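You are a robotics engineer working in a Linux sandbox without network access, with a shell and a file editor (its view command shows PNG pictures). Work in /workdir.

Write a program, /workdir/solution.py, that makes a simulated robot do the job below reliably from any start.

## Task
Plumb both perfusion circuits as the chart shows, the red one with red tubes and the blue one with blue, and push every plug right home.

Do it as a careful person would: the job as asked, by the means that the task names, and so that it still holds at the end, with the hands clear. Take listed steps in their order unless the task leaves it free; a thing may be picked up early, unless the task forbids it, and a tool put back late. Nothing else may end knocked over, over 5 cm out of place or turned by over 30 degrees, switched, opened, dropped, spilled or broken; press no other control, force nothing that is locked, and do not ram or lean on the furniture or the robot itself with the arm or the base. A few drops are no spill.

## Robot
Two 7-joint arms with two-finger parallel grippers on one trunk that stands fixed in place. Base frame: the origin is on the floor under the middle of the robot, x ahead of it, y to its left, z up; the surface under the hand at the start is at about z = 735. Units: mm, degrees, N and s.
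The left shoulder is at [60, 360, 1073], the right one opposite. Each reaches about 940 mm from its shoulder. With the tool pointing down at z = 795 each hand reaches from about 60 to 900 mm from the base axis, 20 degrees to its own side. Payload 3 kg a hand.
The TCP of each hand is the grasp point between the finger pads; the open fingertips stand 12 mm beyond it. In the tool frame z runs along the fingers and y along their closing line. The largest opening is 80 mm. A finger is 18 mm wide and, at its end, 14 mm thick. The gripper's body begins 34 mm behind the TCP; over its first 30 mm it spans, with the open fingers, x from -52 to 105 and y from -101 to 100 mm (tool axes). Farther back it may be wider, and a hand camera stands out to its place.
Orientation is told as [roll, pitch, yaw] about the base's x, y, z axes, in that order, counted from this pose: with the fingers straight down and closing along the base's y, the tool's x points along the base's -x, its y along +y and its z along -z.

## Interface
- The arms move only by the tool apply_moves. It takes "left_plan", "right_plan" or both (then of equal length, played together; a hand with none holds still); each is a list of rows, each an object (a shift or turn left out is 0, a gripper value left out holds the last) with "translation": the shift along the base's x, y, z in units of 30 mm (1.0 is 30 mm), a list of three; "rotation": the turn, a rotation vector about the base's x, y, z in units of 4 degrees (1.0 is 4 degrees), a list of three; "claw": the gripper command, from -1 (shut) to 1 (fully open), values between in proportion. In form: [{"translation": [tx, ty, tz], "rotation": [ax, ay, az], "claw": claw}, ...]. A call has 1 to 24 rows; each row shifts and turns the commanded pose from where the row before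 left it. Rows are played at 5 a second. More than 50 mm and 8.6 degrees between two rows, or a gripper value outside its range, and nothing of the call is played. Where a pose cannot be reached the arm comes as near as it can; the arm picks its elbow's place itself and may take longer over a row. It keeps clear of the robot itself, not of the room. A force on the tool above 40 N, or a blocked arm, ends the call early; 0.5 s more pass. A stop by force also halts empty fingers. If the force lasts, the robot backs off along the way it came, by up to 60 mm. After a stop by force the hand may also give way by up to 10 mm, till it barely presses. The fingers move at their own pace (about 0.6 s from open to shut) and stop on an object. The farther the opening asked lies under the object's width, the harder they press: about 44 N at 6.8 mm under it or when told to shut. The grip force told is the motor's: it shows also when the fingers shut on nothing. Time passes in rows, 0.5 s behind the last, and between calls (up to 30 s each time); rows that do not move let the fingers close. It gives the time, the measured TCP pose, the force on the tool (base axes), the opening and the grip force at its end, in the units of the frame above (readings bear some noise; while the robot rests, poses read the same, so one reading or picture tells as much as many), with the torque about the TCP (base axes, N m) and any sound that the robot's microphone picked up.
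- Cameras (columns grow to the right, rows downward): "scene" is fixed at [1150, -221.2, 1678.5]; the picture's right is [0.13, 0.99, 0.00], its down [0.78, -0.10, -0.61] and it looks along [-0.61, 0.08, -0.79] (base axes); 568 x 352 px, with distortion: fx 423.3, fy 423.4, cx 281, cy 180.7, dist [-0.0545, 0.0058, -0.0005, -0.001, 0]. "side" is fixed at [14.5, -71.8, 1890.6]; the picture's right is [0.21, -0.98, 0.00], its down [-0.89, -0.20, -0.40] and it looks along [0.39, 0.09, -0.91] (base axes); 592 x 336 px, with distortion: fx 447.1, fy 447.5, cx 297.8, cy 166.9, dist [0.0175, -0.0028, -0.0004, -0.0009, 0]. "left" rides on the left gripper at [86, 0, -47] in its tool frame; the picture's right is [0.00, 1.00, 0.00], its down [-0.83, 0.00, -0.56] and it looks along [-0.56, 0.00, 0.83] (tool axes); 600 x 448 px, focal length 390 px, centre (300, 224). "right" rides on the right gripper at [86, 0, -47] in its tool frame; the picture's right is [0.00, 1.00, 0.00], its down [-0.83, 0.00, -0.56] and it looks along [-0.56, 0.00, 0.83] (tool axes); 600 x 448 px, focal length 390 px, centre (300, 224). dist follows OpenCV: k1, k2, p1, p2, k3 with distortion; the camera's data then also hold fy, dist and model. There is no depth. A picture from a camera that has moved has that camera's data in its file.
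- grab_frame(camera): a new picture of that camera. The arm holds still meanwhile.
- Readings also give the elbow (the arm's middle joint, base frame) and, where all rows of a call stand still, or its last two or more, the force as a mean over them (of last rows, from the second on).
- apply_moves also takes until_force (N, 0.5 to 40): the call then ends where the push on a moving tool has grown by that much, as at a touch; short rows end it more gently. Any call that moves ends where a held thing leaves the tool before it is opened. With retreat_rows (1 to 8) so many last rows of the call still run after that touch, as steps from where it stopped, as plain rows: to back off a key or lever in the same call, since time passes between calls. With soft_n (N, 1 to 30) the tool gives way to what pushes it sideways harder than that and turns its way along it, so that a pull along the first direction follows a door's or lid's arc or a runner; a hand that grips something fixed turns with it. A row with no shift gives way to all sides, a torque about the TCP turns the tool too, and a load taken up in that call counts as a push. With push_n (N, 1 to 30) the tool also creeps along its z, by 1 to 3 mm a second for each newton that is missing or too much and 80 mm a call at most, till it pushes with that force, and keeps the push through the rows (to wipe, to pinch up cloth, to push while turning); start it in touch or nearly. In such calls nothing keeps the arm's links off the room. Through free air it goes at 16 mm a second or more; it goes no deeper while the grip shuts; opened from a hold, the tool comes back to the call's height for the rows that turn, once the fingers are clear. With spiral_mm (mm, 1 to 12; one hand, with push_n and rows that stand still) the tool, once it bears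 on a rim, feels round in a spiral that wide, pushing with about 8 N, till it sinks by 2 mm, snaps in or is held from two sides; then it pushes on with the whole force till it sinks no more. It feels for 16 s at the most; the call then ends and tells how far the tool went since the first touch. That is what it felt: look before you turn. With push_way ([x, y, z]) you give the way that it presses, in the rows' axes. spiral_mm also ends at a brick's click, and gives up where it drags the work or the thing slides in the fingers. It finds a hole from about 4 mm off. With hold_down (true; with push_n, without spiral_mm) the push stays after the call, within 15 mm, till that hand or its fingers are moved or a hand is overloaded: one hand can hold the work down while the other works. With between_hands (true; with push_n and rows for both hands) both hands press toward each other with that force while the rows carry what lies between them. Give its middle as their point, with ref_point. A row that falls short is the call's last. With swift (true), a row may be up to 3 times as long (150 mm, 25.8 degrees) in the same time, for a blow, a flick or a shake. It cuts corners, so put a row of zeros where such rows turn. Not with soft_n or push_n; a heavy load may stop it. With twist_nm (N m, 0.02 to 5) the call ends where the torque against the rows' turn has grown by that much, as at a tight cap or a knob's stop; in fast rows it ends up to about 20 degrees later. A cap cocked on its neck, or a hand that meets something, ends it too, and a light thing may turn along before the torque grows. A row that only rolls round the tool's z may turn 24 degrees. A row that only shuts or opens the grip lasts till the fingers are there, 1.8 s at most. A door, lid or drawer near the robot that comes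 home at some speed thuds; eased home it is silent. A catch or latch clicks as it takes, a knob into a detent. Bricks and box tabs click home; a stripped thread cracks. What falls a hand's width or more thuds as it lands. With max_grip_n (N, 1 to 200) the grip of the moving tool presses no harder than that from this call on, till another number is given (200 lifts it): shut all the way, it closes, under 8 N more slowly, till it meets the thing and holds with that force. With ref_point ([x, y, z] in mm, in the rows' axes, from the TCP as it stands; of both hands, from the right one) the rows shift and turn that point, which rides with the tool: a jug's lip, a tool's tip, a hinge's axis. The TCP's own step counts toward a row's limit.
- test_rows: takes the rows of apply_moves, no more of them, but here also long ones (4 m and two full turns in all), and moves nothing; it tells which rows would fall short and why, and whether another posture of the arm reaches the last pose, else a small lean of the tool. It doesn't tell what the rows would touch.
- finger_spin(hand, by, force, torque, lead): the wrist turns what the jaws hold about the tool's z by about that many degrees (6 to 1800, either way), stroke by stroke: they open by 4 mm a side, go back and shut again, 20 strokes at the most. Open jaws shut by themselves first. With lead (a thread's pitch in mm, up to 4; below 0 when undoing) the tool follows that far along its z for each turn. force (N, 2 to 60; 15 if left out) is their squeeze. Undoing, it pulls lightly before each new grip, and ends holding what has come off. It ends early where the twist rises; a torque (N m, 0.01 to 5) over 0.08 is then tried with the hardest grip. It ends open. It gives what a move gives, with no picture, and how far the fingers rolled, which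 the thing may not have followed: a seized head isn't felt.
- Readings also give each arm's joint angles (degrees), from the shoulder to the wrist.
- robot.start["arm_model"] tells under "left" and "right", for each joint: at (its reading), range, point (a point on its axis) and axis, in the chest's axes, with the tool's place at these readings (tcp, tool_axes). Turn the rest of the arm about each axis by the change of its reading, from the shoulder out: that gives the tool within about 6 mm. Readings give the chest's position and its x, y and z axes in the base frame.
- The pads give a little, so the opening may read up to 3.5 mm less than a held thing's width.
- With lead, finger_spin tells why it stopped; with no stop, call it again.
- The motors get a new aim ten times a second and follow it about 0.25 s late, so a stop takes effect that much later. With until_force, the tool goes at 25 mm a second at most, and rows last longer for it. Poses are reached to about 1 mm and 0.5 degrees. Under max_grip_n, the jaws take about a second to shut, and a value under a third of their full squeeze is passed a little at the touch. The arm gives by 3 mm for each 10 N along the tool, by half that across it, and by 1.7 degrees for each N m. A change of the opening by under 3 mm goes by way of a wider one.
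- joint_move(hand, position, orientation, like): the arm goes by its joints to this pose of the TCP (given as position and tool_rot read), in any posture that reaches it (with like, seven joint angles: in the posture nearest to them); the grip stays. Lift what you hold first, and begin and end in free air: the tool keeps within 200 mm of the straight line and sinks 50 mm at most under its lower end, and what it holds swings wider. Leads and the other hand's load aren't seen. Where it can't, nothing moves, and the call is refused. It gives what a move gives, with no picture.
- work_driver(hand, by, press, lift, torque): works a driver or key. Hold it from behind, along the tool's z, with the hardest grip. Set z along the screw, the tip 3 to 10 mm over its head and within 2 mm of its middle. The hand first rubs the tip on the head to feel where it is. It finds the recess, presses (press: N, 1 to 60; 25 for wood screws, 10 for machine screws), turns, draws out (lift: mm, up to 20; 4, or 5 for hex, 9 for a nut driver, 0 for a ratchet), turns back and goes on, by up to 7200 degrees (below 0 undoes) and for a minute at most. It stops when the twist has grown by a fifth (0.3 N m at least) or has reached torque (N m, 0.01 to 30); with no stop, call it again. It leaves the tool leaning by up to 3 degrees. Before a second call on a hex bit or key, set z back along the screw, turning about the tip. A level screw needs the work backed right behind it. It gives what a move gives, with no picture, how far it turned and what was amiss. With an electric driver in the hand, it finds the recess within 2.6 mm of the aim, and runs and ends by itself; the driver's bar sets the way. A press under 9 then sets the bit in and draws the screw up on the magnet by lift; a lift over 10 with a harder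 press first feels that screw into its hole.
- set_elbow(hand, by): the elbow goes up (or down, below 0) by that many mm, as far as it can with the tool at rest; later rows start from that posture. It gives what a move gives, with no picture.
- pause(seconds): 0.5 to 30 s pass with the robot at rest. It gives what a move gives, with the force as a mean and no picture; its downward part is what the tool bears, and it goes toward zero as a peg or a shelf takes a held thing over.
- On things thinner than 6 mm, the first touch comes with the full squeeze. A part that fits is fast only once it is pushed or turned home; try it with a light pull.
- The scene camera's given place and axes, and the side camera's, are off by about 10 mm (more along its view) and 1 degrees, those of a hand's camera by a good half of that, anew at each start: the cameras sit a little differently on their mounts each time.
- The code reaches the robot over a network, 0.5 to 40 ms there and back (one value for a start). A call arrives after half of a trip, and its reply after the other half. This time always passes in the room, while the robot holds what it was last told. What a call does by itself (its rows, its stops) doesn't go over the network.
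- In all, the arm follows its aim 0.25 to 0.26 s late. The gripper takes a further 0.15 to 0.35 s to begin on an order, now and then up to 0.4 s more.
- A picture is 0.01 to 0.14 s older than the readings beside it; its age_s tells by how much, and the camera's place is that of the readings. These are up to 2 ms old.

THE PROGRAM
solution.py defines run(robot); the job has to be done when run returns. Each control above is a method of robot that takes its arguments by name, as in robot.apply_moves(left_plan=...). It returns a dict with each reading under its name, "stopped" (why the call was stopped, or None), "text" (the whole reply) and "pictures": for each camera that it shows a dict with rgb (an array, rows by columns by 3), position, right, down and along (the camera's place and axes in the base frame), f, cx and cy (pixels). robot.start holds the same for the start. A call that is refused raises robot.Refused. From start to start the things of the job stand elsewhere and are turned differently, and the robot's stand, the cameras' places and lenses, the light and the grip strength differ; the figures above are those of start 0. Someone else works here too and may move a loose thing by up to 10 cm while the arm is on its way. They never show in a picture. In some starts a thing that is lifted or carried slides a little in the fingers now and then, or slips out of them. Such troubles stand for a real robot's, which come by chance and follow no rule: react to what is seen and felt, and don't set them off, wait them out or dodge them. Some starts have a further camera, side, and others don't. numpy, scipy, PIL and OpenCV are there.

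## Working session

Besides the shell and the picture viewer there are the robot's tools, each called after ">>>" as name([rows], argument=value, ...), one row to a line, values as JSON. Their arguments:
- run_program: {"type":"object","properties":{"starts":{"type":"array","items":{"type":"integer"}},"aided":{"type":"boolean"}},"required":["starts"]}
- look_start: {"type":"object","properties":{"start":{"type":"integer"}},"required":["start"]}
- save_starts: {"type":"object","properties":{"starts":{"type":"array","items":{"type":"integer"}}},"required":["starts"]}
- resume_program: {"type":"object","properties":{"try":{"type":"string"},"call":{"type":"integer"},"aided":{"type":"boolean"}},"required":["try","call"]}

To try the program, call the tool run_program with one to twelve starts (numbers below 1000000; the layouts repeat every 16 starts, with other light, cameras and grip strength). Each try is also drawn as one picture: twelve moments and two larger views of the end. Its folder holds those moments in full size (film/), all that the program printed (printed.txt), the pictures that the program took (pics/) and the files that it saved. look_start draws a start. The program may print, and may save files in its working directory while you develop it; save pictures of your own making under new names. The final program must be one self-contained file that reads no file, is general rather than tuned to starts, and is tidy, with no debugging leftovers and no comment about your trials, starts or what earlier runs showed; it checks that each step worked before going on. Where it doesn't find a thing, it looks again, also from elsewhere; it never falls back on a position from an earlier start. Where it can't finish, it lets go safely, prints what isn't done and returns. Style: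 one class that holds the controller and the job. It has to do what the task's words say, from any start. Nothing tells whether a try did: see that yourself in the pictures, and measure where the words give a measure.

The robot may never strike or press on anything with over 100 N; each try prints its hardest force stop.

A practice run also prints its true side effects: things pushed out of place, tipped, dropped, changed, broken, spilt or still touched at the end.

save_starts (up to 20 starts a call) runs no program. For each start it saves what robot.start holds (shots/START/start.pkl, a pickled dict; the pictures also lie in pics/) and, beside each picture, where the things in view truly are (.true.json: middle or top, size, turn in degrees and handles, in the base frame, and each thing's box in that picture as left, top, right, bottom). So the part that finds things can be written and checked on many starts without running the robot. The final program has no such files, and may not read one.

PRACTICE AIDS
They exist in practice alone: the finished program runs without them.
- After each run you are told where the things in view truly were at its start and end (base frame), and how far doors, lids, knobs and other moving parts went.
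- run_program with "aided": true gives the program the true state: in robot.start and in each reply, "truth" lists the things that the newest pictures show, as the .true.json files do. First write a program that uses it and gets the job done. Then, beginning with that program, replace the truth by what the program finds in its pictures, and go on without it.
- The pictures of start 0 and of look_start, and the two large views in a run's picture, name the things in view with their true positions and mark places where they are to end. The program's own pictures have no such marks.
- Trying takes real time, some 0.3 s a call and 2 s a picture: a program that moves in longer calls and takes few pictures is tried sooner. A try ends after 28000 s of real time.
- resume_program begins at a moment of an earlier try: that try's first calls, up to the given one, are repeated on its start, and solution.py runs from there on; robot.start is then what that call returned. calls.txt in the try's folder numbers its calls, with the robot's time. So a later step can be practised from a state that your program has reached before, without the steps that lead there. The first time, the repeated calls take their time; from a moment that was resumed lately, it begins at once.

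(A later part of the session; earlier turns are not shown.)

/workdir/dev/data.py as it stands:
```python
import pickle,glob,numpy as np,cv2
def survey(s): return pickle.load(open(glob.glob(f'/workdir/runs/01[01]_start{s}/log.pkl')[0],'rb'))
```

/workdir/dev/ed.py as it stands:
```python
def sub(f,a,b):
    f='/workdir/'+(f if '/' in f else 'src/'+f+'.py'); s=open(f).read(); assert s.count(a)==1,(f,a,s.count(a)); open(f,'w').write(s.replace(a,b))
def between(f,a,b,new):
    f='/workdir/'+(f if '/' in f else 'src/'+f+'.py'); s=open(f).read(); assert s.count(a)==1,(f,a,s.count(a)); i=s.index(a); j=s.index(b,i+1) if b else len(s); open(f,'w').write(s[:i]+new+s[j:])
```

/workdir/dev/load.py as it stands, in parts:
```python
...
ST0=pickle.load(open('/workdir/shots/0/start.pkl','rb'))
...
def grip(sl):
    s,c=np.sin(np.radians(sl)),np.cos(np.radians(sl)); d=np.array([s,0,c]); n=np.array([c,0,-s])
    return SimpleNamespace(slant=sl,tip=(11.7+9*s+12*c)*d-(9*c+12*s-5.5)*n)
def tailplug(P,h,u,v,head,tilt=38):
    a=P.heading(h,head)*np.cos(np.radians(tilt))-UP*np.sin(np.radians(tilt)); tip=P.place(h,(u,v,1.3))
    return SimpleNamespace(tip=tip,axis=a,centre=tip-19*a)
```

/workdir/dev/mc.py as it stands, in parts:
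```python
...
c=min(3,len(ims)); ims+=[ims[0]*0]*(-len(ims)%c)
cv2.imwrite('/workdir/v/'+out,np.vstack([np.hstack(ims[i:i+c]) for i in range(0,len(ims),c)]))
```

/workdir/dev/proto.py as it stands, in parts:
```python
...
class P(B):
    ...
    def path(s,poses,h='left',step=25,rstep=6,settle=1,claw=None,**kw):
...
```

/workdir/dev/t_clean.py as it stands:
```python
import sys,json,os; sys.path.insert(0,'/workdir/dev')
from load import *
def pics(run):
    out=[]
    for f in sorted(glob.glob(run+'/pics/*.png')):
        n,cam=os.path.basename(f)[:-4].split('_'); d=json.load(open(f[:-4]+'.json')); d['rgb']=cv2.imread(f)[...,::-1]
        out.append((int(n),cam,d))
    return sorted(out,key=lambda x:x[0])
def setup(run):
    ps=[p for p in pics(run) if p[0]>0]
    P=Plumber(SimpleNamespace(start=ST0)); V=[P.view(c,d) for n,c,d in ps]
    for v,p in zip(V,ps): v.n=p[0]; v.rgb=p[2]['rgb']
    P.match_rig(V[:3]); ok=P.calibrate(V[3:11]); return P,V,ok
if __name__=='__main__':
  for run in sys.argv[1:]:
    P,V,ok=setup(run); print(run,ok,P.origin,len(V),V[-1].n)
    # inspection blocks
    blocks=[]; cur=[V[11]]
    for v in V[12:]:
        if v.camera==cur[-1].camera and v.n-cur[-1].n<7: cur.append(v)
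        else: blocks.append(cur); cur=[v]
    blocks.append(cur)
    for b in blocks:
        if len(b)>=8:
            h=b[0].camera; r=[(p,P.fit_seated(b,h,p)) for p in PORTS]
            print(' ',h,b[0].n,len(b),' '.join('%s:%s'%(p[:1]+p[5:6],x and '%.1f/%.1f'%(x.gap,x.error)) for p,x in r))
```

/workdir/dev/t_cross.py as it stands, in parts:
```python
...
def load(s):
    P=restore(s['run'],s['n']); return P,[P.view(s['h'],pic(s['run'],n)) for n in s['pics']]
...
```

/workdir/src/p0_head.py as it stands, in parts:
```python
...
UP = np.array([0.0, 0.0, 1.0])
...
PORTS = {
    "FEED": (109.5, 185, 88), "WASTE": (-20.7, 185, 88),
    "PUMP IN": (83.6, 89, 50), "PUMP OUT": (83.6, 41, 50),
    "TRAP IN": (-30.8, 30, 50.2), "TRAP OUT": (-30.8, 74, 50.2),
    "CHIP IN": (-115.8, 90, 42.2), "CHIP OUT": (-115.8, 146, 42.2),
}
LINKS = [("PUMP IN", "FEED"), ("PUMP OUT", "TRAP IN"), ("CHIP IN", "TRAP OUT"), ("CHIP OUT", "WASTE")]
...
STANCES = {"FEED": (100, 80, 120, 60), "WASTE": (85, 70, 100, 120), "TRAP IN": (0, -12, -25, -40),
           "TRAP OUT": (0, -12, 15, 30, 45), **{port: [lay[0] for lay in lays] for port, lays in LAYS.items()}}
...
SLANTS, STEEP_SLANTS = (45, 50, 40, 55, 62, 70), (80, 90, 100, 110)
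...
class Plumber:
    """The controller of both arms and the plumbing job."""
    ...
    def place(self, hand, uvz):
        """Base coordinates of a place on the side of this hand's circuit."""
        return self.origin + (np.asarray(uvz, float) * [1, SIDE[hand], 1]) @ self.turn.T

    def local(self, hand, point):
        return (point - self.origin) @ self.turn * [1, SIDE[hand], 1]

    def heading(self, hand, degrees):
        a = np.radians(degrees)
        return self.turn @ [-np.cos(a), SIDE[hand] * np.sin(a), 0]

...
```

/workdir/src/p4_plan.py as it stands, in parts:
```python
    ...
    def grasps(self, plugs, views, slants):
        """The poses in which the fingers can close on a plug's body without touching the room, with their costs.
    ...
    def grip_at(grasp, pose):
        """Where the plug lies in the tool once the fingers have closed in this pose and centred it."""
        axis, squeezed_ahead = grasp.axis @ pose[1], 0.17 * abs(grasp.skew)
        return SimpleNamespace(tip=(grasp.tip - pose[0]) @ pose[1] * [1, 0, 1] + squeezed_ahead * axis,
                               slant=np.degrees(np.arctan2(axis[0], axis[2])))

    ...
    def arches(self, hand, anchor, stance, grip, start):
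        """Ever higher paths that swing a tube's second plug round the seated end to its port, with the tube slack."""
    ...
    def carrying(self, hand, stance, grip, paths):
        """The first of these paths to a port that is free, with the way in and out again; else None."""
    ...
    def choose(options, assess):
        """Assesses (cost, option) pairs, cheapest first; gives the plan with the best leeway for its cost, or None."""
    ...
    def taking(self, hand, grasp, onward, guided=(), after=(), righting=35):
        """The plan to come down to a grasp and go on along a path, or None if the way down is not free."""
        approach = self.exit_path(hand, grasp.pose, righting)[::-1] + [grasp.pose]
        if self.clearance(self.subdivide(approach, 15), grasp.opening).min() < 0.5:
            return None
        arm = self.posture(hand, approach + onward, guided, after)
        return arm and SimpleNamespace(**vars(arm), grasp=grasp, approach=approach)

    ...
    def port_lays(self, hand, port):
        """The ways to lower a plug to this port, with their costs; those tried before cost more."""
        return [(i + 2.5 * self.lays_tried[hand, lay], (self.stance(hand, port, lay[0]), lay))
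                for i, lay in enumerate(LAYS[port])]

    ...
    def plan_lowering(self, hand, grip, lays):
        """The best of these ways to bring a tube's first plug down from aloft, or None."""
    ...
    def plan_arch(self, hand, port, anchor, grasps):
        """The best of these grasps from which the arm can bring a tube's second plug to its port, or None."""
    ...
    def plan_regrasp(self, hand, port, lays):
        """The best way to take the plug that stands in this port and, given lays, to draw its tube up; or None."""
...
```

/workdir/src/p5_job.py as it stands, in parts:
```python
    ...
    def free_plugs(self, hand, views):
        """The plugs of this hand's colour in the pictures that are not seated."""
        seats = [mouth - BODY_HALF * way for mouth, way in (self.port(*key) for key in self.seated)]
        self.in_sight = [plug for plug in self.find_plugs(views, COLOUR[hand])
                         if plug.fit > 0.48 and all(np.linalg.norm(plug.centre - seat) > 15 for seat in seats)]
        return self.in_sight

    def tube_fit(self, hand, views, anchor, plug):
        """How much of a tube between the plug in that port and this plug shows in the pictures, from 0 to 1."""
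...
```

View /workdir/runs/036_start139/film.png

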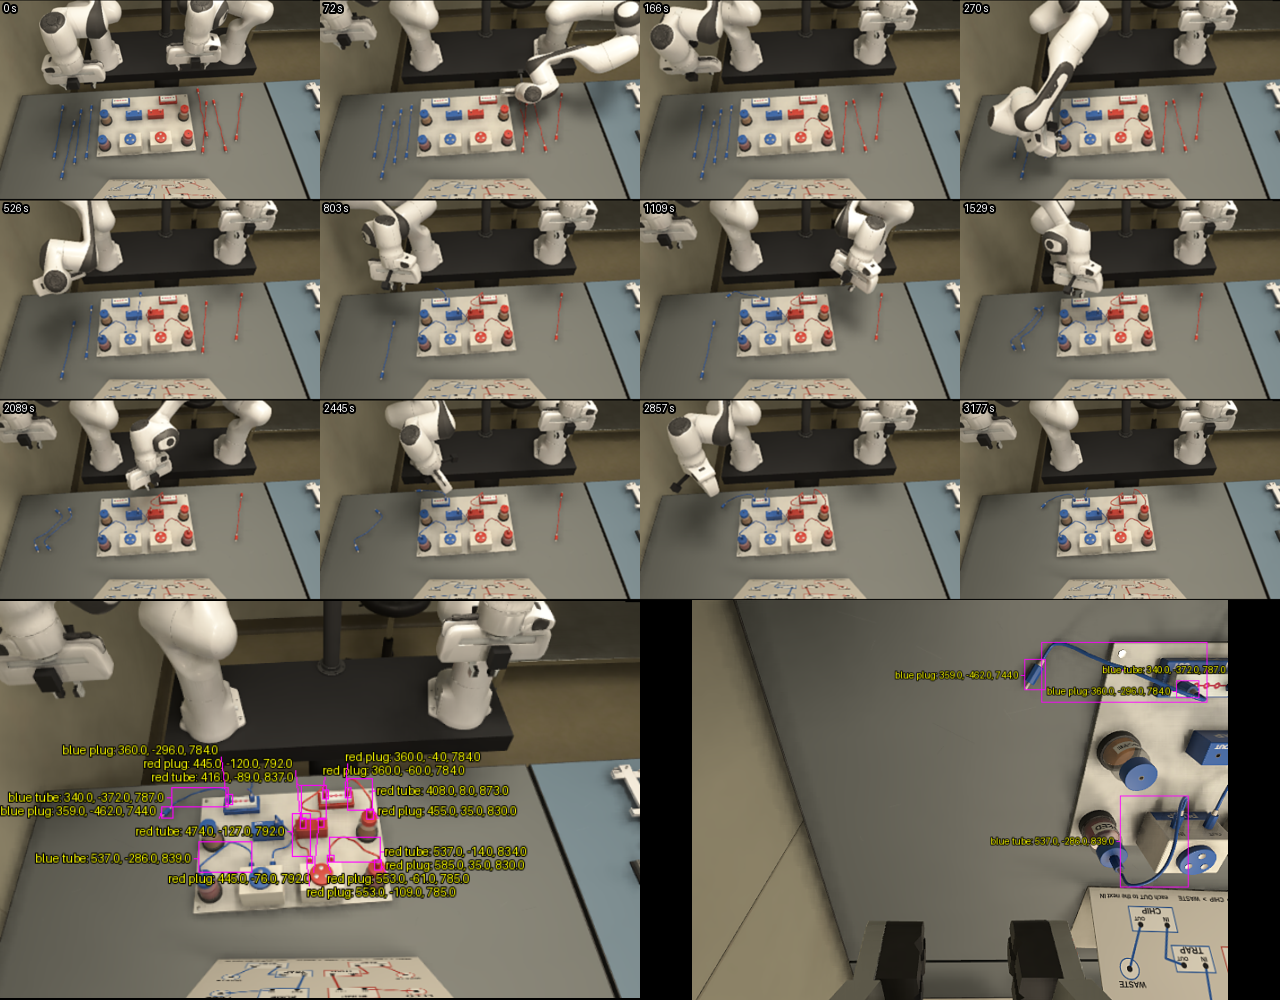

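```bash
cd /workdir; cp solution.py final_036.py; ls runs/036_start139/pics | grep png | sed 's/.png//;s/_right/r/;s/_left/l/' | sort -n | tr '\n' ' '; echo; awk '{c=substr($4,1,1); if(c=="g") printf " [%s %ds] ", $1,$2; else printf "%s",c}' runs/036_start139/calls.txt | sed 's/\] j*  *\[[0-9]* [0-9]*s/+/g' | cut -c1-6000
```

```text
000_scene 000_side 000l 000r 006_scene 007l 008r 012l 014l 017l 019l 023r 027r 030r 032r 037l 040l 042l 049l 076l 079l 083l 088l 116r 118r 120r 125r 153r 156r 158r 163r 190l 192l 194l 201l 225l 228l 232l 237r 240r 242r 247r 273r 275r 278r 285l 289l 292l 296l 323r 327r 329r 333r 358l 360l 362l 367l 390l 392l 395l 399l 424r 426r 428r 432r 452r 454r 456r 460r 482r 484r 487r 489r 491r 493r 520l 522l 524l 526l 528l 530l 532l 534l 536l 538l 542r 544r 547r 549r 551r 553r 555r 557r 559r 561r 563r 565r 567r 572r 594r 596r 620r 622r 624r 626r 653l 655l 657l 659l 661l 663l 665l 668l 670l 672l 675r 678r 680r 682r 684r 686r 689r 691r 693r 695r 697r 699r 701r 705r 730r 732r 736r 740r 742r 744r 771l 773l 776l 778l 780l 782l 784l 786l 788l 790l 793r 795r 797r 800r 802r 804r 807r 809r 811r 813r 815r 817r 819r 824r 845r 847r 850r 853r 855r 857r 885l 887l 889l 891l 893l 895l 897l 899l 901l 903l 906r 908r 911r 914r 916r 918r 920r 922r 924r 926r 928r 930r 932r 936r 958r 961r 963r 965r 967r 969r 999l 1001l 1004l 1006l 1008l 1010l 1012l 1014l 1016l 1018l 1021r 1024r 1026r 1029r 1031r 1033r 1035r 1037r 1039r 1041r 1043r 1045r 1047r 1052r 1074r 1076r 1086r 1088r 1090r 1092r 1123l 1125l 1127l 1129l 1131l 1133l 1135l 1137l 1139l 1141l 1144r 1146r 1149r 1152r 1154r 1156r 1159r 1161r 1163r 1165r 1167r 1169r 1171r 1175r 1197r 1199r 1210r 1212r 1214r 1216r 1242l 1245l 1247l 1249l 1251l 1253l 1255l 1257l 1259l 1261l 1264r 1267r 1269r 1272r 1274r 1276r 1279r 1281r 1283r 1285r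 1287r 1289r 1291r 1295r 1318r 1321r 1332r 1334r 1336r 1338r 1342r 1346r 1348r 1352r 1355r 1357r 1359r 1364r 1369r 1371r 1375r 1379r 1381r 1383r 1409l 1411l 1413l 1415l 1417l 1419l 1421l 1423l 1425l 1427l 1430r 1432r 1435r 1437r 1439r 1442r 1444r 1446r 1448r 1450r 1463l 1465l 1467l 1469l 1471l 1473l 1475l 1477l 1479l 1481l 1484r 1487r 1490r 1492r 1494r 1496r 1499r 1501r 1503r 1505r 1508l 1510l 1512l 1517l 1545l 1547l 1549l 1553l 1576r 1578r 1580r 1584r 1613r 1615r 1618r 1620r 1622r 1624r 1628r 1630r 1633r 1635r 1637r 1639r 1643r 1645r 1648r 1650r 1652r 1654r 1658r 1660r 1663r 1665r 1668r 1670r 1674r 1676r 1679r 1681r 1683r 1685r 1689r 1691r 1694r 1696r 1698r 1700r 1704r 1706r 1709r 1711r 1713r 1715r 1719r 1721r 1724r 1727r 1729r 1731r 1735r 1737r 1740r 1742r 1744r 1746r 1750r 1752r 1755r 1757r 1759r 1761r 1766l 1768l 1770l 1772l 1774l 1776l 1778l 1780l 1782l 1784l 1787r 1790r 1793r 1796r 1798r 1800r 1803r 1805r 1807r 1809r 
ajaj [5 7s+++++++++++++] ajja [39 68s] aaaaaaajjjjjjjjaaaaj [60 107s++] aja [70 132s] aaaajjjjjjjjjjjjaaaajj [93 166s++] aja [101 186s] aaaaaaajjjjjjjjaaaajjjj [125 232s++] aja [134 252s] aaaajjjjjjjjjjjjaaaajjj [158 285s++] ajjja [168 308s] aaaaaaajjjjjjjjjaaaaj [190 346s++] aajj [201 374s++] ajja [210 394s] aaaaaaajjjjjjjjjaaaajjj [234 436s++] aajjjj [245 466s++] aja [255 493s] aaaajjjjjjjjjjjjaaaajjjj [280 530s++] aja [290 553s] aaaajjjjjjjjjjjjaaaajj [313 583s++] ajja [322 600s] aaaaaaajjjjjjjjaaaajj [344 638s++] aja [352 655s] aaaajjjjjjjjjjjjaaaajjj [376 691s++] aja [384 703s] aaaaaaajjjjjjjaajj [403 736s++] aja [411 751s] aaaaaaajjjjjjjjaaaaj [432 792s+++++] ajaaaaajjjjjjjjjjjjjaajjj [468 865s++++++++++++++++++++++] aja [518 942s] aaaaaaajjjjjjjjjaaaaj [540 984s+++++] ajjaaaaajjjjjjjjjjjjaaajj [588 1088s++++++++++++++++++++++] aja [639 1166s] aaaaaaajjjjjjjjjjaaaajj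 [663 1215s+++++] ajjaaaaajjjjjjjjjjjjjaajjj [703 1294s++++++++++++++++++++++] aja [754 1377s] aaaaaaajjjjjjjjaaaaj [775 1414s+++++] ajjaaaaajjjjjjjjjjjjjaajjj [814 1487s++++++++++++++++++++++] aja [864 1565s] aaaaaaajjjjjjjjjaaaaj [886 1607s+++++] ajjaaaaajjjjjjjjjjjjjjjjaajjj [926 1690s++++++++++++++++++++++] ajja [978 1768s] aaaaaaajjjjjjjjaaaaj [999 1808s+++++] ajjaaaaajjjjjjjjjjjjjjjaajjj [1042 1890s++++++++++++++++++++++] aja [1094 1969s] aaaaaaajjjjjjjjaaaaj [1115 2008s+++++] ajjaaaaajjjjjjjjjjjjjaajj [1156 2087s++++++++++++++++++++++] aja [1208 2166s] aaaaaaajjjjjjjjaaaajj [1230 2208s+++++] aja [1250 2257s] aaj [1254 2264s+++++] ajja [1272 2312s] aaj [1276 2319s+++++] ajaaaaajjjjjjjjjjjjaaajjj [1316 2397s+++++++++++++++++++] ajaaaaaaaajj [1369 2484s++++++++++++++++++++++] ajja [1423 2568s] aaaaaaajjjjjjjjjaaaaaajj [1448 2612s++] aja [1456 2627s] aaaajjjjjjjjjjjjaaaajj [1479 2660s++] aja [1487 2673s] aaaaaaajjjjjjjjjjjaaaajjjj [1514 2722s+++++] aaj [1529 2759s+++++] aaj [1544 2798s+++++] aaj [1559 2836s+++++] aaj [1574 2875s+++++] aaj [1589 2913s+++++] aaj [1604 2952s+++++] aaj [1619 2993s+++++] aaj [1634 3032s+++++] aaj [1649 3072s+++++] aajj [1665 3113s+++++++++++++++++++] j
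```

```bash
cd /workdir && cat > dev/mc2.py <<'EOF'
import sys,glob,os,numpy as np,cv2
run,out=sys.argv[1:3]; ims=[]
for n in sys.argv[3:]:
    f=glob.glob(f'/workdir/runs/{run}/pics/{n}_*.png')[0]
    r=cv2.imread(f)[:400,:600]; im=np.zeros((400,600,3),np.uint8); im[:r.shape[0],:r.shape[1]]=r; cv2.putText(im,os.path.basename(f),(4,14),0,0.5,(0,255,255),1); ims.append(im)
c=min(3,len(ims)); ims+=[ims[0]*0]*(-len(ims)%c)
cv2.imwrite('/workdir/v/'+out,np.vstack([np.hstack(ims[i:i+c]) for i in range(0,len(ims),c)]))
EOF
python3 dev/mc2.py 036_start139 a139.png 426 432 454 460 484 489 565 622 740 853 1336 1620
cat > dev/t_c6.py <<'EOF'
from t_clean import *
P,V,ok=setup('runs/036_start139'); print(ok,P.origin)
pickle.dump({k:v for k,v in P.__dict__.items() if k not in('robot','reading','model','aim')},open('/workdir/dev/st139.pkl','wb'))
P.seated={k for k in P.port_offset if k[0]=='left' or k[1] not in('WASTE','TRAP OUT','CHIP OUT')}
T=[]
for n in (482,594,730,845,958,1074,1197,1318,1346,1369,1613):
    b=[v for v in V if v.n>=n][:6]; a='CHIP IN' if n<1600 else 'CHIP OUT'
    if n>1600: P.seated.add(('right','CHIP OUT'))
    for p in P.free_plugs('right',b):
        f=P.tube_fit('right',b,a,p)
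        if f>.7: print(n,P.local('right',p.tip),'head %.0f tilt %.0f'%(np.degrees(np.arctan2(-p.axis[1],-p.axis[0])),np.degrees(np.arcsin(-p.axis[2]))),'%.2f %.2f'%(p.fit,f)); T.append((n,a,p,f))
pickle.dump([(n,a,vars(p),f) for n,a,p,f in T],open('/workdir/dev/tails139.pkl','wb'))
EOF
python3 dev/t_c6.py
```

```text
True [ 475.6 -150.2  735.4]
594 [-152.6  266.3    6.3] head 130 tilt 2 0.79 0.97
730 [-172.4  312.     7.1] head 135 tilt 1 0.78 0.72
845 [-117.9  270.5    7.1] head 143 tilt 1 0.81 1.00
958 [-168.2  260.7    8.9] head 125 tilt -3 0.78 1.00
1197 [-171.2  271.1   11.4] head 101 tilt -8 0.77 1.00
1318 [-202.5  257.2   11.1] head 90 tilt -8 0.77 0.97
1346 [-200.9  261.7   11.3] head 100 tilt -7 0.77 1.00
1369 [-197.8  261.    10.7] head 105 tilt -6 0.78 1.00
1613 [-103.1  319.5   10.9] head 151 tilt -8 0.79 1.00
```

View /workdir/v/a139.png

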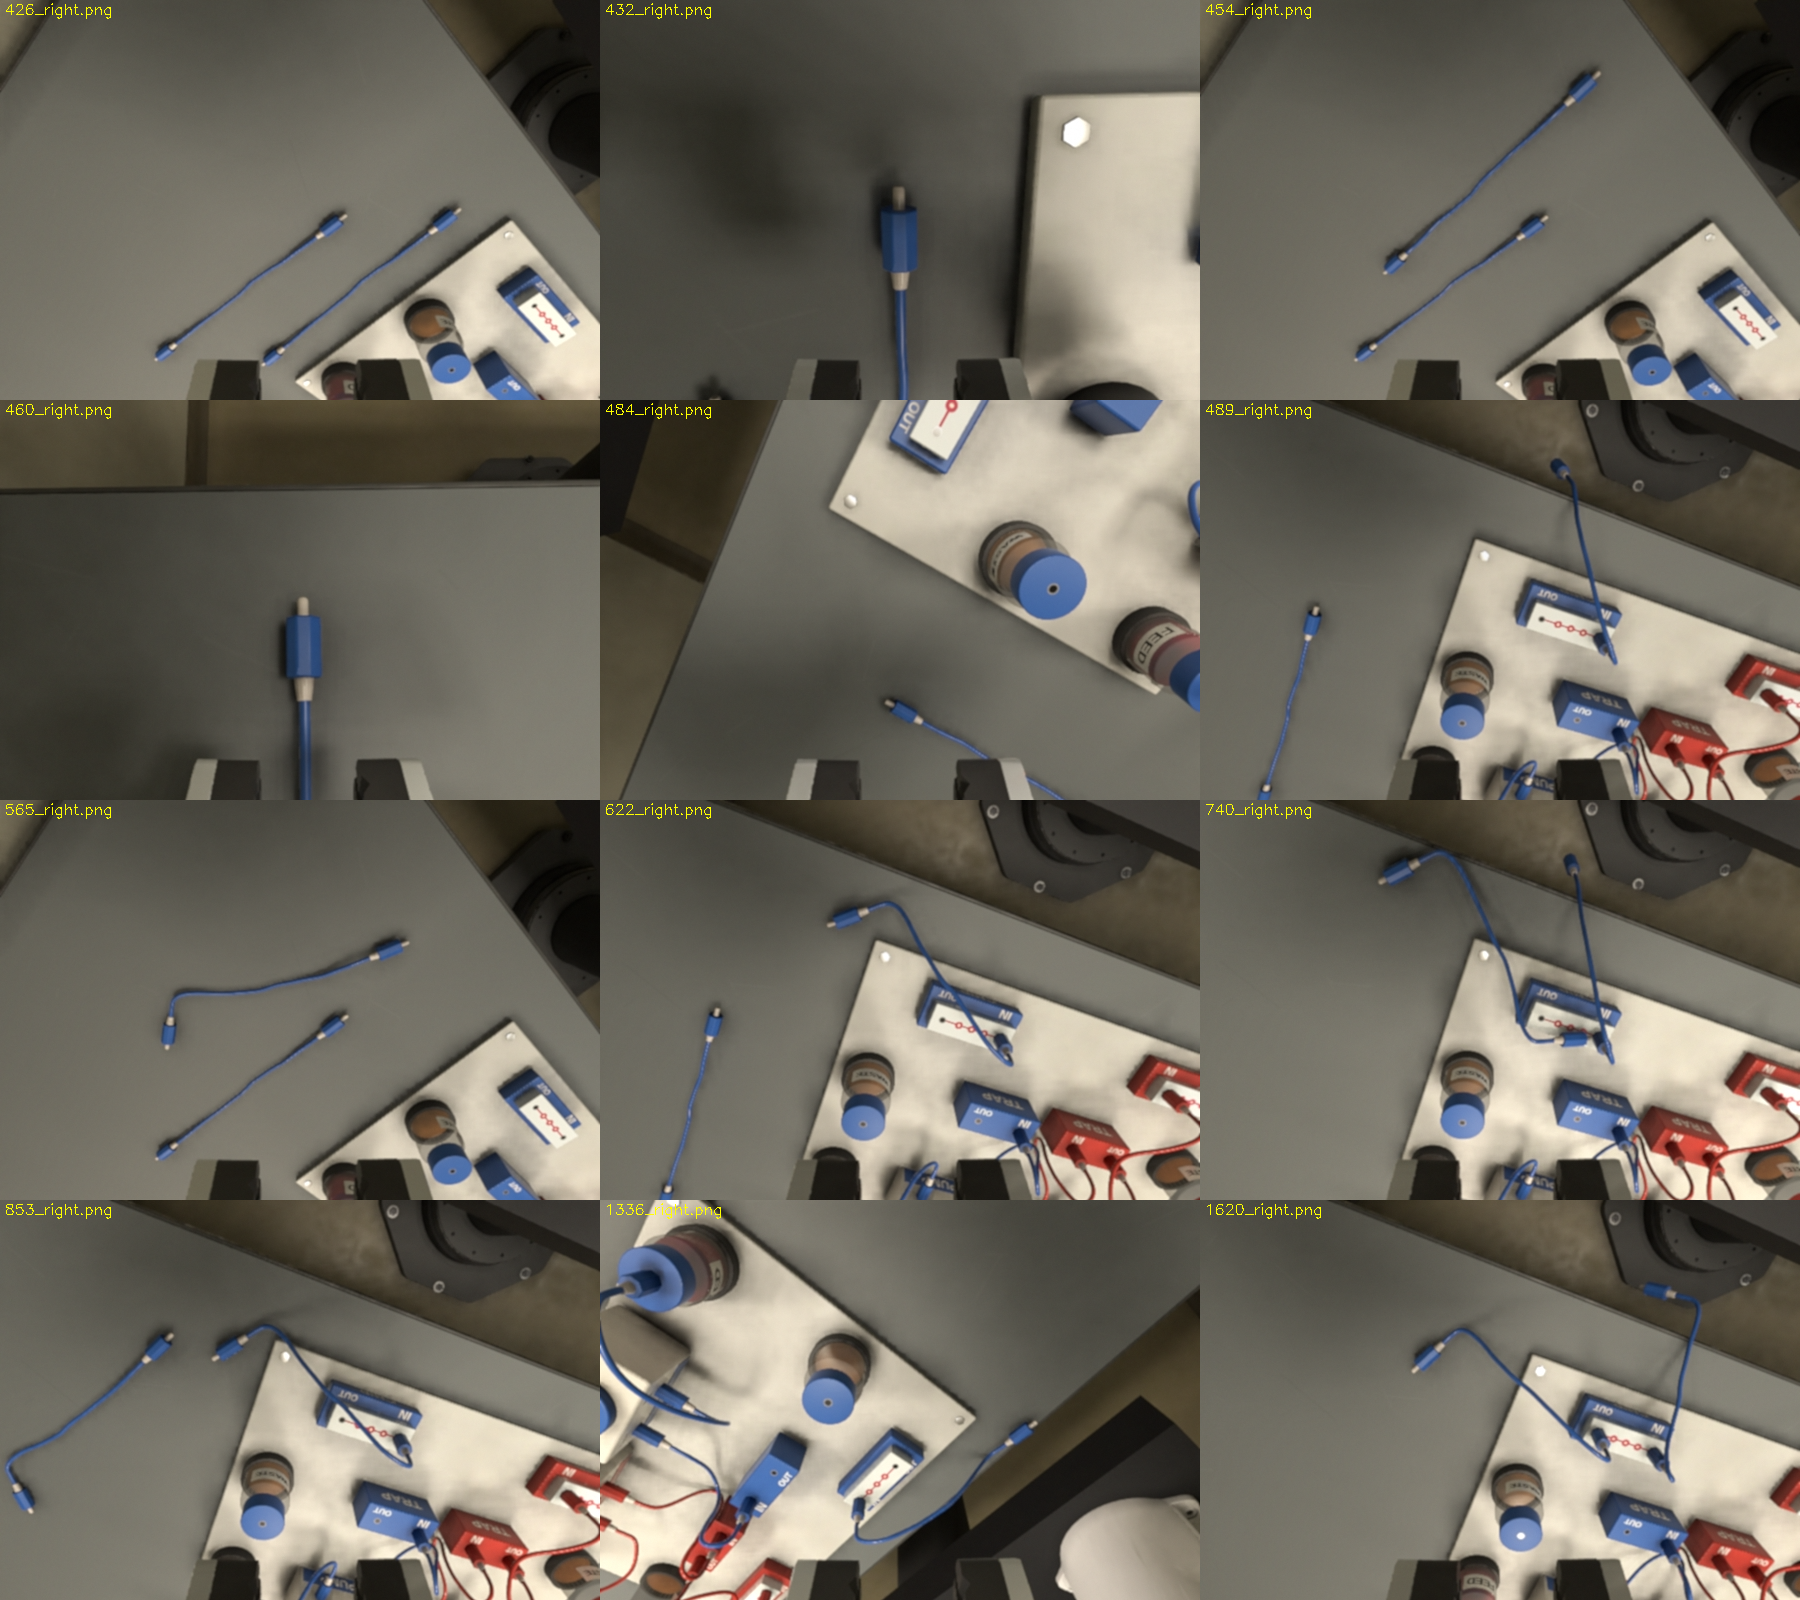

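```bash
cd /workdir && cat > dev/t_c7.py <<'EOF'
import re,glob
for f in sorted(glob.glob('runs/0[123]*/dev.txt')):
    if f<'runs/019': continue
    o=None; step=''; lay=None; sl=None
    for l in open(f):
        if m:=re.search(r'cal True \d+ \[ *(\S+) +(\S+)',l): o=(round(float(m[1])),round(float(m[2])))
        if '=== seat' in l: step=' '.join(l.split()[4:-3])
        if m:=re.search(r' sl(\d+) sk(\S+).* p\d',l): sl=m[1]+'/'+m[2]
        if m:=re.search(r'lay(\(.*\)) (lee\d+)',l): lay=(step,sl,m[1],m[2])
        if (m:=re.search(r'tube (\[.*\]) (\S+)/',l)) and lay and float(m[2])>.8:
            if o and 'CHIP' in lay[0] and (o[0]<500 or lay[2] not in('(-60, 95, 45, 1)','(-33, 95, 45, 1)')): print(f[5:-8],o,*lay,m[1])
            lay=None
EOF
python3 dev/t_c7.py | sort -k4,6 -k2,3 | cut -c1-120
cat > dev/t_c8.py <<'EOF'
from load import *
P=Plumber(SimpleNamespace(start=ST0)); P.__dict__.update(pickle.load(open('/workdir/dev/st139.pkl','rb')))
P.seated={k for k in P.port_offset if k[1] not in('WASTE','CHIP OUT') and k not in (('right','CHIP IN'),('right','TRAP OUT'))}
for sl in SLANTS:
    r=[P.plan_lowering('right',grip(sl),[l]) for l in P.port_lays('right','CHIP IN')]
    print(sl,[x and (round(x.leeway),len(x.waypoints),x.waypoints[-1][0].round().astype(int).tolist()) for x in r])
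EOF
python3 dev/t_c8.py; sed -n 410,434p runs/036_start139/calls.txt | tr '\n' ';'
```

```text
019_start59 (475, -150) l CHIP IN 45/0 (-60, 95, 45, 1) lee17 [-45. 276.   1.]
025_start91 (475, -150) l CHIP IN 55/0 (-45, 95, 45, 1) lee18 [-54. 281.   1.]
021_start50 (475, -50) l CHIP IN 45/0 (-60, 95, 45, 1) lee19 [-48. 280.   1.]
023_start82 (475, -51) l CHIP IN 55/0 (-45, 95, 45, 1) lee18 [-43. 269.   1.]
028_start102 (476, -149) l CHIP IN 50/0 (-60, 95, 45, 1) lee18 [-152.  299.    1.]
019_start54 (476, -150) l CHIP IN 45/0 (-60, 95, 45, 1) lee16 [-66. 281.   1.]
025_start86 (476, -151) l CHIP IN 45/0 (-60, 95, 45, 1) lee17 [-68. 289.   2.]
028_start98 (476, -51) l CHIP IN 45/0 (-60, 95, 45, 1) lee18 [-58. 268.   1.]
029_start103 (525, -100) l CHIP IN 55/0 (-45, 95, 45, 1) lee19 [-31. 270.   1.]
025_start85 (525, -99) l CHIP IN 55/0 (-45, 95, 45, 1) lee20 [-25. 268.   1.]
028_start99 (525, 50) l CHIP IN 55/15 (-45, 95, 45, 1) lee19 [-66. 275.   1.]
019_start55 (526, -100) l CHIP IN 55/0 (-45, 95, 45, 1) lee19 [-28. 268.   1.]
022_start64 (526, -101) l CHIP IN 55/0 (-45, 95, 45, 1) lee20 [-66. 284.   1.]
024_start21 (526, -101) l CHIP IN 55/0 (-45, 95, 45, 1) lee20 [-23. 267.   1.]
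025_start87 (526, -101) l CHIP IN 55/0 (-45, 95, 45, 1) lee20 [-22. 268.   1.]
031_start21 (526, -101) l CHIP IN 55/0 (-45, 95, 45, 1) lee18 [-15. 261.   1.]
025_start94 (526, -50) l CHIP IN 55/0 (-45, 95, 45, 1) lee19 [-23. 270.   1.]
029_start115 (526, 49) l CHIP IN 55/-15 (-45, 95, 45, 1) lee18 [-28. 274.   1.]
025_start100 (575, -50) l CHIP IN 55/0 (-45, 95, 45, 1) lee18 [-24. 252.   1.]
023_start84 (576, -50) l CHIP IN 55/0 (-45, 95, 45, 1) lee18 [-22. 249.   1.]
026_start24 (576, -50) l CHIP IN 55/0 (-45, 95, 45, 1) lee18 [-10. 262.   1.]
021_start52 (576, -51) l CHIP IN 55/0 (-45, 95, 45, 1) lee19 [-18. 269.   1.]
026_start26 (576, 0) l CHIP IN 55/0 (-45, 95, 45, 1) lee20 [-13. 268.   1.]
023_start92 (625, -50) l CHIP IN 55/15 (-45, 95, 45, 1) lee18 [-58. 281.   1.]
028_start97 (625, -50) l CHIP IN 55/-15 (-45, 95, 45, 1) lee19 [-19. 268.   1.]
019_start44 (625, -51) l CHIP IN 55/0 (-45, 95, 45, 1) lee20 [-45. 283.   1.]
021_start60 (626, -50) l CHIP IN 55/0 (-45, 95, 45, 1) lee18 [-31. 278.   2.]
023_start81 (626, -50) l CHIP IN 55/-15 (-45, 95, 45, 1) lee20 [-22. 271.   1.]
019_start59 (475, -150) l CHIP OUT 55/-15 (-33, 95, 45, 1) lee21 [-30. 327.   1.]
025_start91 (475, -150) l CHIP OUT 55/0 (-33, 95, 45, 1) lee21 [-24. 328.   1.]
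021_start50 (475, -50) l CHIP OUT 45/0 (-33, 95, 45, 1) lee15 [-35. 331.   1.]
023_start82 (475, -51) l CHIP OUT 55/0 (-33, 95, 45, 1) lee17 [ -8. 318.   1.]
028_start102 (476, -149) l CHIP OUT 50/0 (-33, 95, 45, 1) lee20 [-25. 326.   1.]
019_start54 (476, -150) l CHIP OUT 55/0 (-33, 95, 45, 1) lee18 [-29. 330.   1.]
025_start86 (476, -151) l CHIP OUT 50/0 (-33, 95, 45, 1) lee20 [-30. 328.   1.]
028_start98 (476, -51) l CHIP OUT 50/0 (-33, 95, 45, 1) lee16 [-38. 333.   1.]
028_start99 (525, 50) l CHIP OUT 50/0 (-38, 100, 0, 1) lee10 [ 84. 113.  12.]
019_start59 (475, -150) r CHIP IN 55/0 (-45, 95, 45, 1) lee3 [-68. 272.   3.]
025_start91 (475, -150) r CHIP IN 45/0 (-60, 95, 0, 1) lee14 [-162.  295.    2.]
021_start50 (475, -50) r CHIP IN 45/0 (-60, 95, 45, 1) lee10 [-61. 288.   2.]
023_start82 (475, -51) r CHIP IN 45/0 (-60, 95, 45, 1) lee9 [-66. 284.   2.]
028_start102 (476, -149) r CHIP IN 45/-15 (-60, 95, 0, 1) lee14 [-197.  282.    1.]
019_start54 (476, -150) r CHIP IN 55/0 (-45, 95, 45, 1) lee4 [-59. 260.   1.]
025_start86 (476, -151) r CHIP IN 45/-15 (-60, 95, 0, 1) lee13 [-210.  279.    1.]
028_start98 (476, -51) r CHIP IN 45/0 (-60, 95, 45, 1) lee10 [-74. 292.   1.]
029_start103 (525, -100) r CHIP IN 55/0 (-45, 95, 45, 1) lee18 [-47. 277.   2.]
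022_start78 (525, -50) r CHIP IN 55/0 (-45, 95, 45, 1) lee18 [-13. 266.   2.]
028_start99 (525, 50) r CHIP IN 55/15 (-45, 95, 45, 1) lee18 [-37. 271.   2.]
021_start51 (525, 51) r CHIP IN 55/0 (-45, 95, 45, 1) lee18 [-117.  243.    6.]
029_start115 (526, 49) r CHIP IN 55/15 (-45, 95, 45, 1) lee19 [-37. 275.   1.]
023_start83 (526, 50) r CHIP IN 55/-15 (-45, 95, 45, 1) lee19 [-11. 267.   1.]
030_start131 (526, 50) r CHIP IN 55/15 (-45, 95, 45, 1) lee18 [-33. 280.   2.]
026_start24 (576, -50) r CHIP IN 45/0 (-45, 95, 45, 1) lee24 [-153.  229.    1.]
021_start52 (576, -51) r CHIP IN 55/0 (-45, 95, 45, 1) lee18 [-30. 273.   2.]
025_start93 (576, -51) r CHIP IN 55/0 (-45, 95, 45, 1) lee23 [-17. 262.   2.]
026_start26 (576, 0) r CHIP IN 55/0 (-45, 95, 45, 1) lee19 [-33. 261.   1.]
028_start97 (625, -50) r CHIP IN 55/15 (-45, 95, 45, 1) lee23 [-13. 263.   2.]
029_start113 (625, -50) r CHIP IN 55/0 (-45, 95, 45, 1) lee19 [-17. 266.   1.]
019_start59 (475, -150) r CHIP OUT 45/30 (-38, 118, 0, 0) lee5 [-82. 351.   1.]
025_start91 (475, -150) r CHIP OUT 45/0 (-38, 118, 0, 0) lee2 [-100.  353.    1.]
021_start50 (475, -50) r CHIP OUT 45/0 (-40, 95, 45, 1) lee5 [-28. 333.   2.]
023_start82 (475, -51) r CHIP OUT 45/0 (-40, 95, 45, 1) lee5 [-52. 342.   2.]
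028_start102 (476, -149) r CHIP OUT 45/0 (-38, 118, 0, 0) lee5 [-92. 348.   2.]
019_start54 (476, -150) r CHIP OUT 55/30 (-38, 118, 0, 0) lee2 [-64. 350.   1.]
025_start86 (476, -151) r CHIP OUT 45/0 (-38, 118, 0, 0) lee4 [-71. 358.   1.]
028_start98 (476, -51) r CHIP OUT 45/0 (-40, 95, 45, 1) lee5 [-44. 334.   1.]
028_start96 (525, -100) r CHIP OUT 45/0 (-22, 95, 45, 1) lee8 [ -6. 312.   2.]
029_start103 (525, -100) r CHIP OUT 45/-15 (-22, 95, 45, 1) lee10 [  1. 315.   2.]
025_start95 (525, -150) r CHIP OUT 40/0 (-38, 118, 0, 0) lee3 [-53. 346.   1.]
025_start85 (525, -99) r CHIP OUT 45/0 (-22, 95, 45, 1) lee11 [ -9. 316.   1.]
019_start55 (526, -100) r CHIP OUT 45/-30 (-40, 95, 45, 1) lee6 [-56. 339.   1.]
022_start69 (526, -100) r CHIP OUT 45/0 (-22, 95, 45, 1) lee10 [-15. 323.   1.]
028_start101 (526, -100) r CHIP OUT 45/0 (-22, 95, 45, 1) lee11 [ -8. 315.   1.]
022_start64 (526, -101) r CHIP OUT 45/0 (-22, 95, 45, 1) lee9 [-11. 320.   2.]
023_start80 (526, -101) r CHIP OUT 45/0 (-22, 95, 45, 1) lee9 [-15. 319.   2.]
024_start21 (526, -101) r CHIP OUT 45/0 (-22, 95, 45, 1) lee11 [-14. 323.   2.]
025_start87 (526, -101) r CHIP OUT 45/-15 (-22, 95, 45, 1) lee8 [ -8. 314.   1.]
031_start21 (526, -101) r CHIP OUT 45/0 (-40, 95, 45, 1) lee6 [-52. 342.   1.]
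026_start24 (576, -50) r CHIP OUT 45/0 (-22, 95, 45, 1) lee18 [ 18. 265.  23.]
45 [(4, 6, [-33, -81, 116, 159, 67, 48, 71]), None, (14, 6, [131, -70, -99, 157, -101, 112, -193]), (10, 6, [133, -73, -100, 152, -94, 115, -186]), None]
50 [(3, 6, [-33, -81, 117, 158, 61, 47, 77]), (2, 6, [-29, -79, 124, 163, 73, 34, 63]), (16, 6, [136, -71, -101, 156, -100, 117, -190]), (12, 6, [138, -73, -101, 150, -94, 120, -183]), None]
40 [(5, 6, [-34, -81, 114, 159, 72, 50, 65]), None, (11, 6, [127, -70, -98, 158, -101, 107, -196]), (8, 6, [129, -72, -98, 154, -95, 110, -188]), None]
55 [None, (3, 6, [-26, -83, 126, 162, 70, 36, 69]), None, None, None]
62 [None, None, None, None, None]
70 [None, None, None, None, None]
410 751.6 s apply_moves;411 751.9 s grab_frame;412 753.1 s apply_moves;413 755.6 s apply_moves;414 756.7 s apply_moves;415 758.1 s apply_moves;416 760.2 s apply_moves;417 762.5 s apply_moves;418 764.0 s apply_moves;419 768.2 s joint_move;420 771.4 s joint_move;421 772.4 s joint_move;422 773.5 s joint_move;423 774.4 s joint_move;424 775.3 s joint_move;425 776.4 s joint_move;426 777.2 s joint_move;427 778.7 s apply_moves;428 783.1 s apply_moves;429 784.2 s apply_moves;430 788.0 s apply_moves;431 792.0 s joint_move;432 792.4 s grab_frame;433 796.7 s joint_move;434 797.0 s grab_frame;
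```

```bash
cd /workdir/dev && python3 - <<'EOF'
from ed import *
import glob
def where(t): return [x for x in glob.glob('/workdir/src/p*.py') if t in open(x).read()][0].split('/')[-1][:-3]
f=where('def plan_arch(')
between(f,'    def plan_arch(','    def plan_regrasp(','''    def plan_arch(self, hand, anchor, grasps, stances):
        """The best of these grasps from which the arm can bring a tube's second plug to one of the stances, or None."""
        def assess(grasp, stance):
            grip = self.grip_at(grasp, grasp.pose)
            route = self.carrying(hand, stance, grip, self.arches(hand, anchor, stance, grip, grasp.pose))
            plan = route and self.taking(hand, grasp, route.path[:1], route.path[1:], route.leaving)
            return plan and SimpleNamespace(**vars(plan), **vars(route))

        return self.choose([(grasp.cost + 1.5 * i, (grasp, stance))
                            for grasp, (i, stance) in product(grasps, enumerate(stances))], assess)

''')
EOF
cd /workdir; cat > dev/t_c9.py <<'EOF'
from load import *
P=Plumber(SimpleNamespace(start=ST0)); P.__dict__.update(pickle.load(open('/workdir/dev/st139.pkl','rb')))
P.crowding=lambda g,v:0; h='right'
def seat(a):
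    P.seated={k for k in P.port_offset if k[1] not in('WASTE','CHIP OUT') and k!=('right','TRAP OUT')} if a=='CHIP IN' else {k for k in P.port_offset if k!=('right','WASTE')}
    port=dict(LINKS)[a]; return [P.stance(h,port,d) for d in STANCES[port]]
def show(pl): return pl and 'sl%d sk%d c%.0f lee%.0f'%(pl.grasp.slant,pl.grasp.skew,pl.grasp.cost,pl.leeway)
if sys.argv[1]=='a':
  for n,a,p,f in pickle.load(open('/workdir/dev/tails139.pkl','rb')):
    if f<.9 or n in(1346,1369): continue
    p=SimpleNamespace(**p); st=seat(a); t=time.time()
    root=np.array(PORTS[a][:2]); ts=[(P.place(h,(*root,13))+200*P.heading(h,d),P.heading(h,e),UP) for d,e in ((105,90),)]
    G=P.grasps([p],None,SLANTS+STEEP_SLANTS)
    s=P.plan_arch(h,a,G,ts); t1=time.time()-t
    d=P.plan_arch(h,a,[g for g in G if g.slant>=62],st)
    print(n,P.local(h,p.tip),'shift',show(s),'%.0fs'%t1,'direct steep',show(d),flush=True)
else:
  for a in ('CHIP IN','CHIP OUT'):
    st=seat(a); root=np.array(PORTS[a][:2])
    for d in (105,):
      for e in (70,90,110,130):
        tip=P.place(h,(*root,6.7))+200*P.heading(h,d); ax=P.heading(h,e); p=SimpleNamespace(tip=tip,axis=ax,centre=tip-19*ax)
        print(a,d,e,P.local(h,tip),show(P.plan_arch(h,a,P.grasps([p],None,SLANTS),st)),flush=True)
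EOF
(timeout 150 python3 dev/t_c9.py a > /tmp/a.txt 2>&1 & timeout 150 python3 dev/t_c9.py b > /tmp/b.txt 2>&1; wait); cat /tmp/a.txt /tmp/b.txt
```

```text
594 [-152.6  266.3    6.3] shift sl110 sk0 c15 lee11 1s direct steep None
845 [-117.9  270.5    7.1] shift sl110 sk0 c14 lee18 1s direct steep None
958 [-168.2  260.7    8.9] shift sl110 sk0 c16 lee8 1s direct steep None
1197 [-171.2  271.1   11.4] shift None 1s direct steep None
1318 [-202.5  257.2   11.1] shift None 1s direct steep None
1613 [-103.1  319.5   10.9] shift sl100 sk0 c11 lee9 1s direct steep None
CHIP IN 105 70 [-64.  283.2   6.7] None
CHIP IN 105 90 [-64.  283.2   6.7] None
CHIP IN 105 110 [-64.  283.2   6.7] None
CHIP IN 105 130 [-64.  283.2   6.7] None
CHIP OUT 105 70 [-64.  339.2   6.7] sl62 sk0 c6 lee16
CHIP OUT 105 90 [-64.  339.2   6.7] sl55 sk-30 c20 lee16
CHIP OUT 105 110 [-64.  339.2   6.7] sl50 sk0 c4 lee6
CHIP OUT 105 130 [-64.  339.2   6.7] sl70 sk0 c7 lee6
```

```bash
cd /workdir; cat > dev/t_c10.py <<'EOF'
from load import *
P=Plumber(SimpleNamespace(start=ST0)); P.__dict__.update(pickle.load(open('/workdir/dev/st139.pkl','rb')))
P.crowding=lambda g,v:0; h='right'; tilt=float(sys.argv[1]); P.origin=np.array([float(sys.argv[2]),float(sys.argv[3]),735])
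a='CHIP IN'; P.seated={k for k in P.port_offset if k[1] not in('WASTE','CHIP OUT') and k!=('right','TRAP OUT')}
port=dict(LINKS)[a]; st=[P.stance(h,port,d) for d in STANCES[port]]; root=np.array(PORTS[a][:2])
def show(pl): return 'sl%d c%.0f L%.0f'%(pl.grasp.slant,pl.grasp.cost,pl.leeway) if pl else '-'
print(sys.argv[1:])
for r,d in ((220,75),(200,90),(220,90),(220,105)):
    out=[]
    for e in (30,55,80,105,130):
        uv=P.local(h,P.place(h,(*root,0))+r*P.heading(h,d)); p=tailplug(P,h,uv[0],uv[1],e,tilt)
        if not tilt: p.tip=p.tip+5.4*UP; p.centre=p.centre+5.4*UP
        G=P.grasps([p],None,SLANTS); out.append('%d:(%s) %s'%(e,min([g.slant for g in G if g.cost<8]+[99]),show(P.plan_arch(h,a,G,st))))
    print(r,d,uv[:2].round(),' | '.join(out),flush=True)
EOF
(timeout 200 python3 dev/t_c10.py 0 475 -150 > /tmp/a.txt 2>&1 & timeout 200 python3 dev/t_c10.py 30 475 -150 > /tmp/b.txt 2>&1; wait); cat /tmp/a.txt /tmp/b.txt; timeout 100 python3 dev/t_c10.py 0 575 -50
```

```text
['0', '475', '-150']
220 75 [-173.  303.] 30:(45) sl50 c2 L6 | 55:(45) sl45 c3 L14 | 80:(99) sl40 c19 L8 | 105:(40) sl40 c19 L4 | 130:(62) -
200 90 [-116.  290.] 30:(55) - | 55:(62) - | 80:(99) - | 105:(62) sl50 c19 L8 | 130:(40) -
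220 90 [-116.  310.] 30:(50) - | 55:(55) sl50 c11 L8 | 80:(99) sl55 c20 L3 | 105:(45) sl45 c18 L10 | 130:(40) -
220 105 [-59. 303.] 30:(99) - | 55:(70) - | 80:(99) - | 105:(70) - | 130:(99) -
['30', '475', '-150']
220 75 [-173.  303.] 30:(40) sl40 c1 L11 | 55:(40) sl40 c2 L8 | 80:(40) sl40 c6 L8 | 105:(40) - | 130:(40) -
200 90 [-116.  290.] 30:(40) sl40 c1 L8 | 55:(40) sl40 c1 L9 | 80:(40) sl40 c2 L10 | 105:(40) sl40 c9 L3 | 130:(40) -
220 90 [-116.  310.] 30:(40) sl40 c1 L8 | 55:(40) sl45 c0 L10 | 80:(40) sl40 c2 L10 | 105:(40) sl45 c8 L4 | 130:(40) -
220 105 [-59. 303.] 30:(40) sl45 c0 L14 | 55:(40) sl40 c1 L8 | 80:(40) sl40 c1 L9 | 105:(40) sl40 c2 L10 | 130:(40) sl45 c8 L9
['0', '575', '-50']
220 75 [-173.  303.] 30:(45) sl45 c1 L21 | 55:(45) sl45 c3 L18 | 80:(99) sl45 c18 L19 | 105:(40) sl45 c3 L14 | 130:(40) sl45 c11 L6
200 90 [-116.  290.] 30:(55) - | 55:(62) - | 80:(99) - | 105:(62) sl50 c19 L11 | 130:(40) sl45 c2 L8
220 90 [-116.  310.] 30:(50) sl55 c3 L19 | 55:(55) sl50 c11 L7 | 80:(99) sl55 c20 L10 | 105:(45) sl45 c3 L17 | 130:(40) sl50 c3 L8
220 105 [-59. 303.] 30:(99) - | 55:(70) - | 80:(99) - | 105:(70) - | 130:(99) sl50 c19 L6
```

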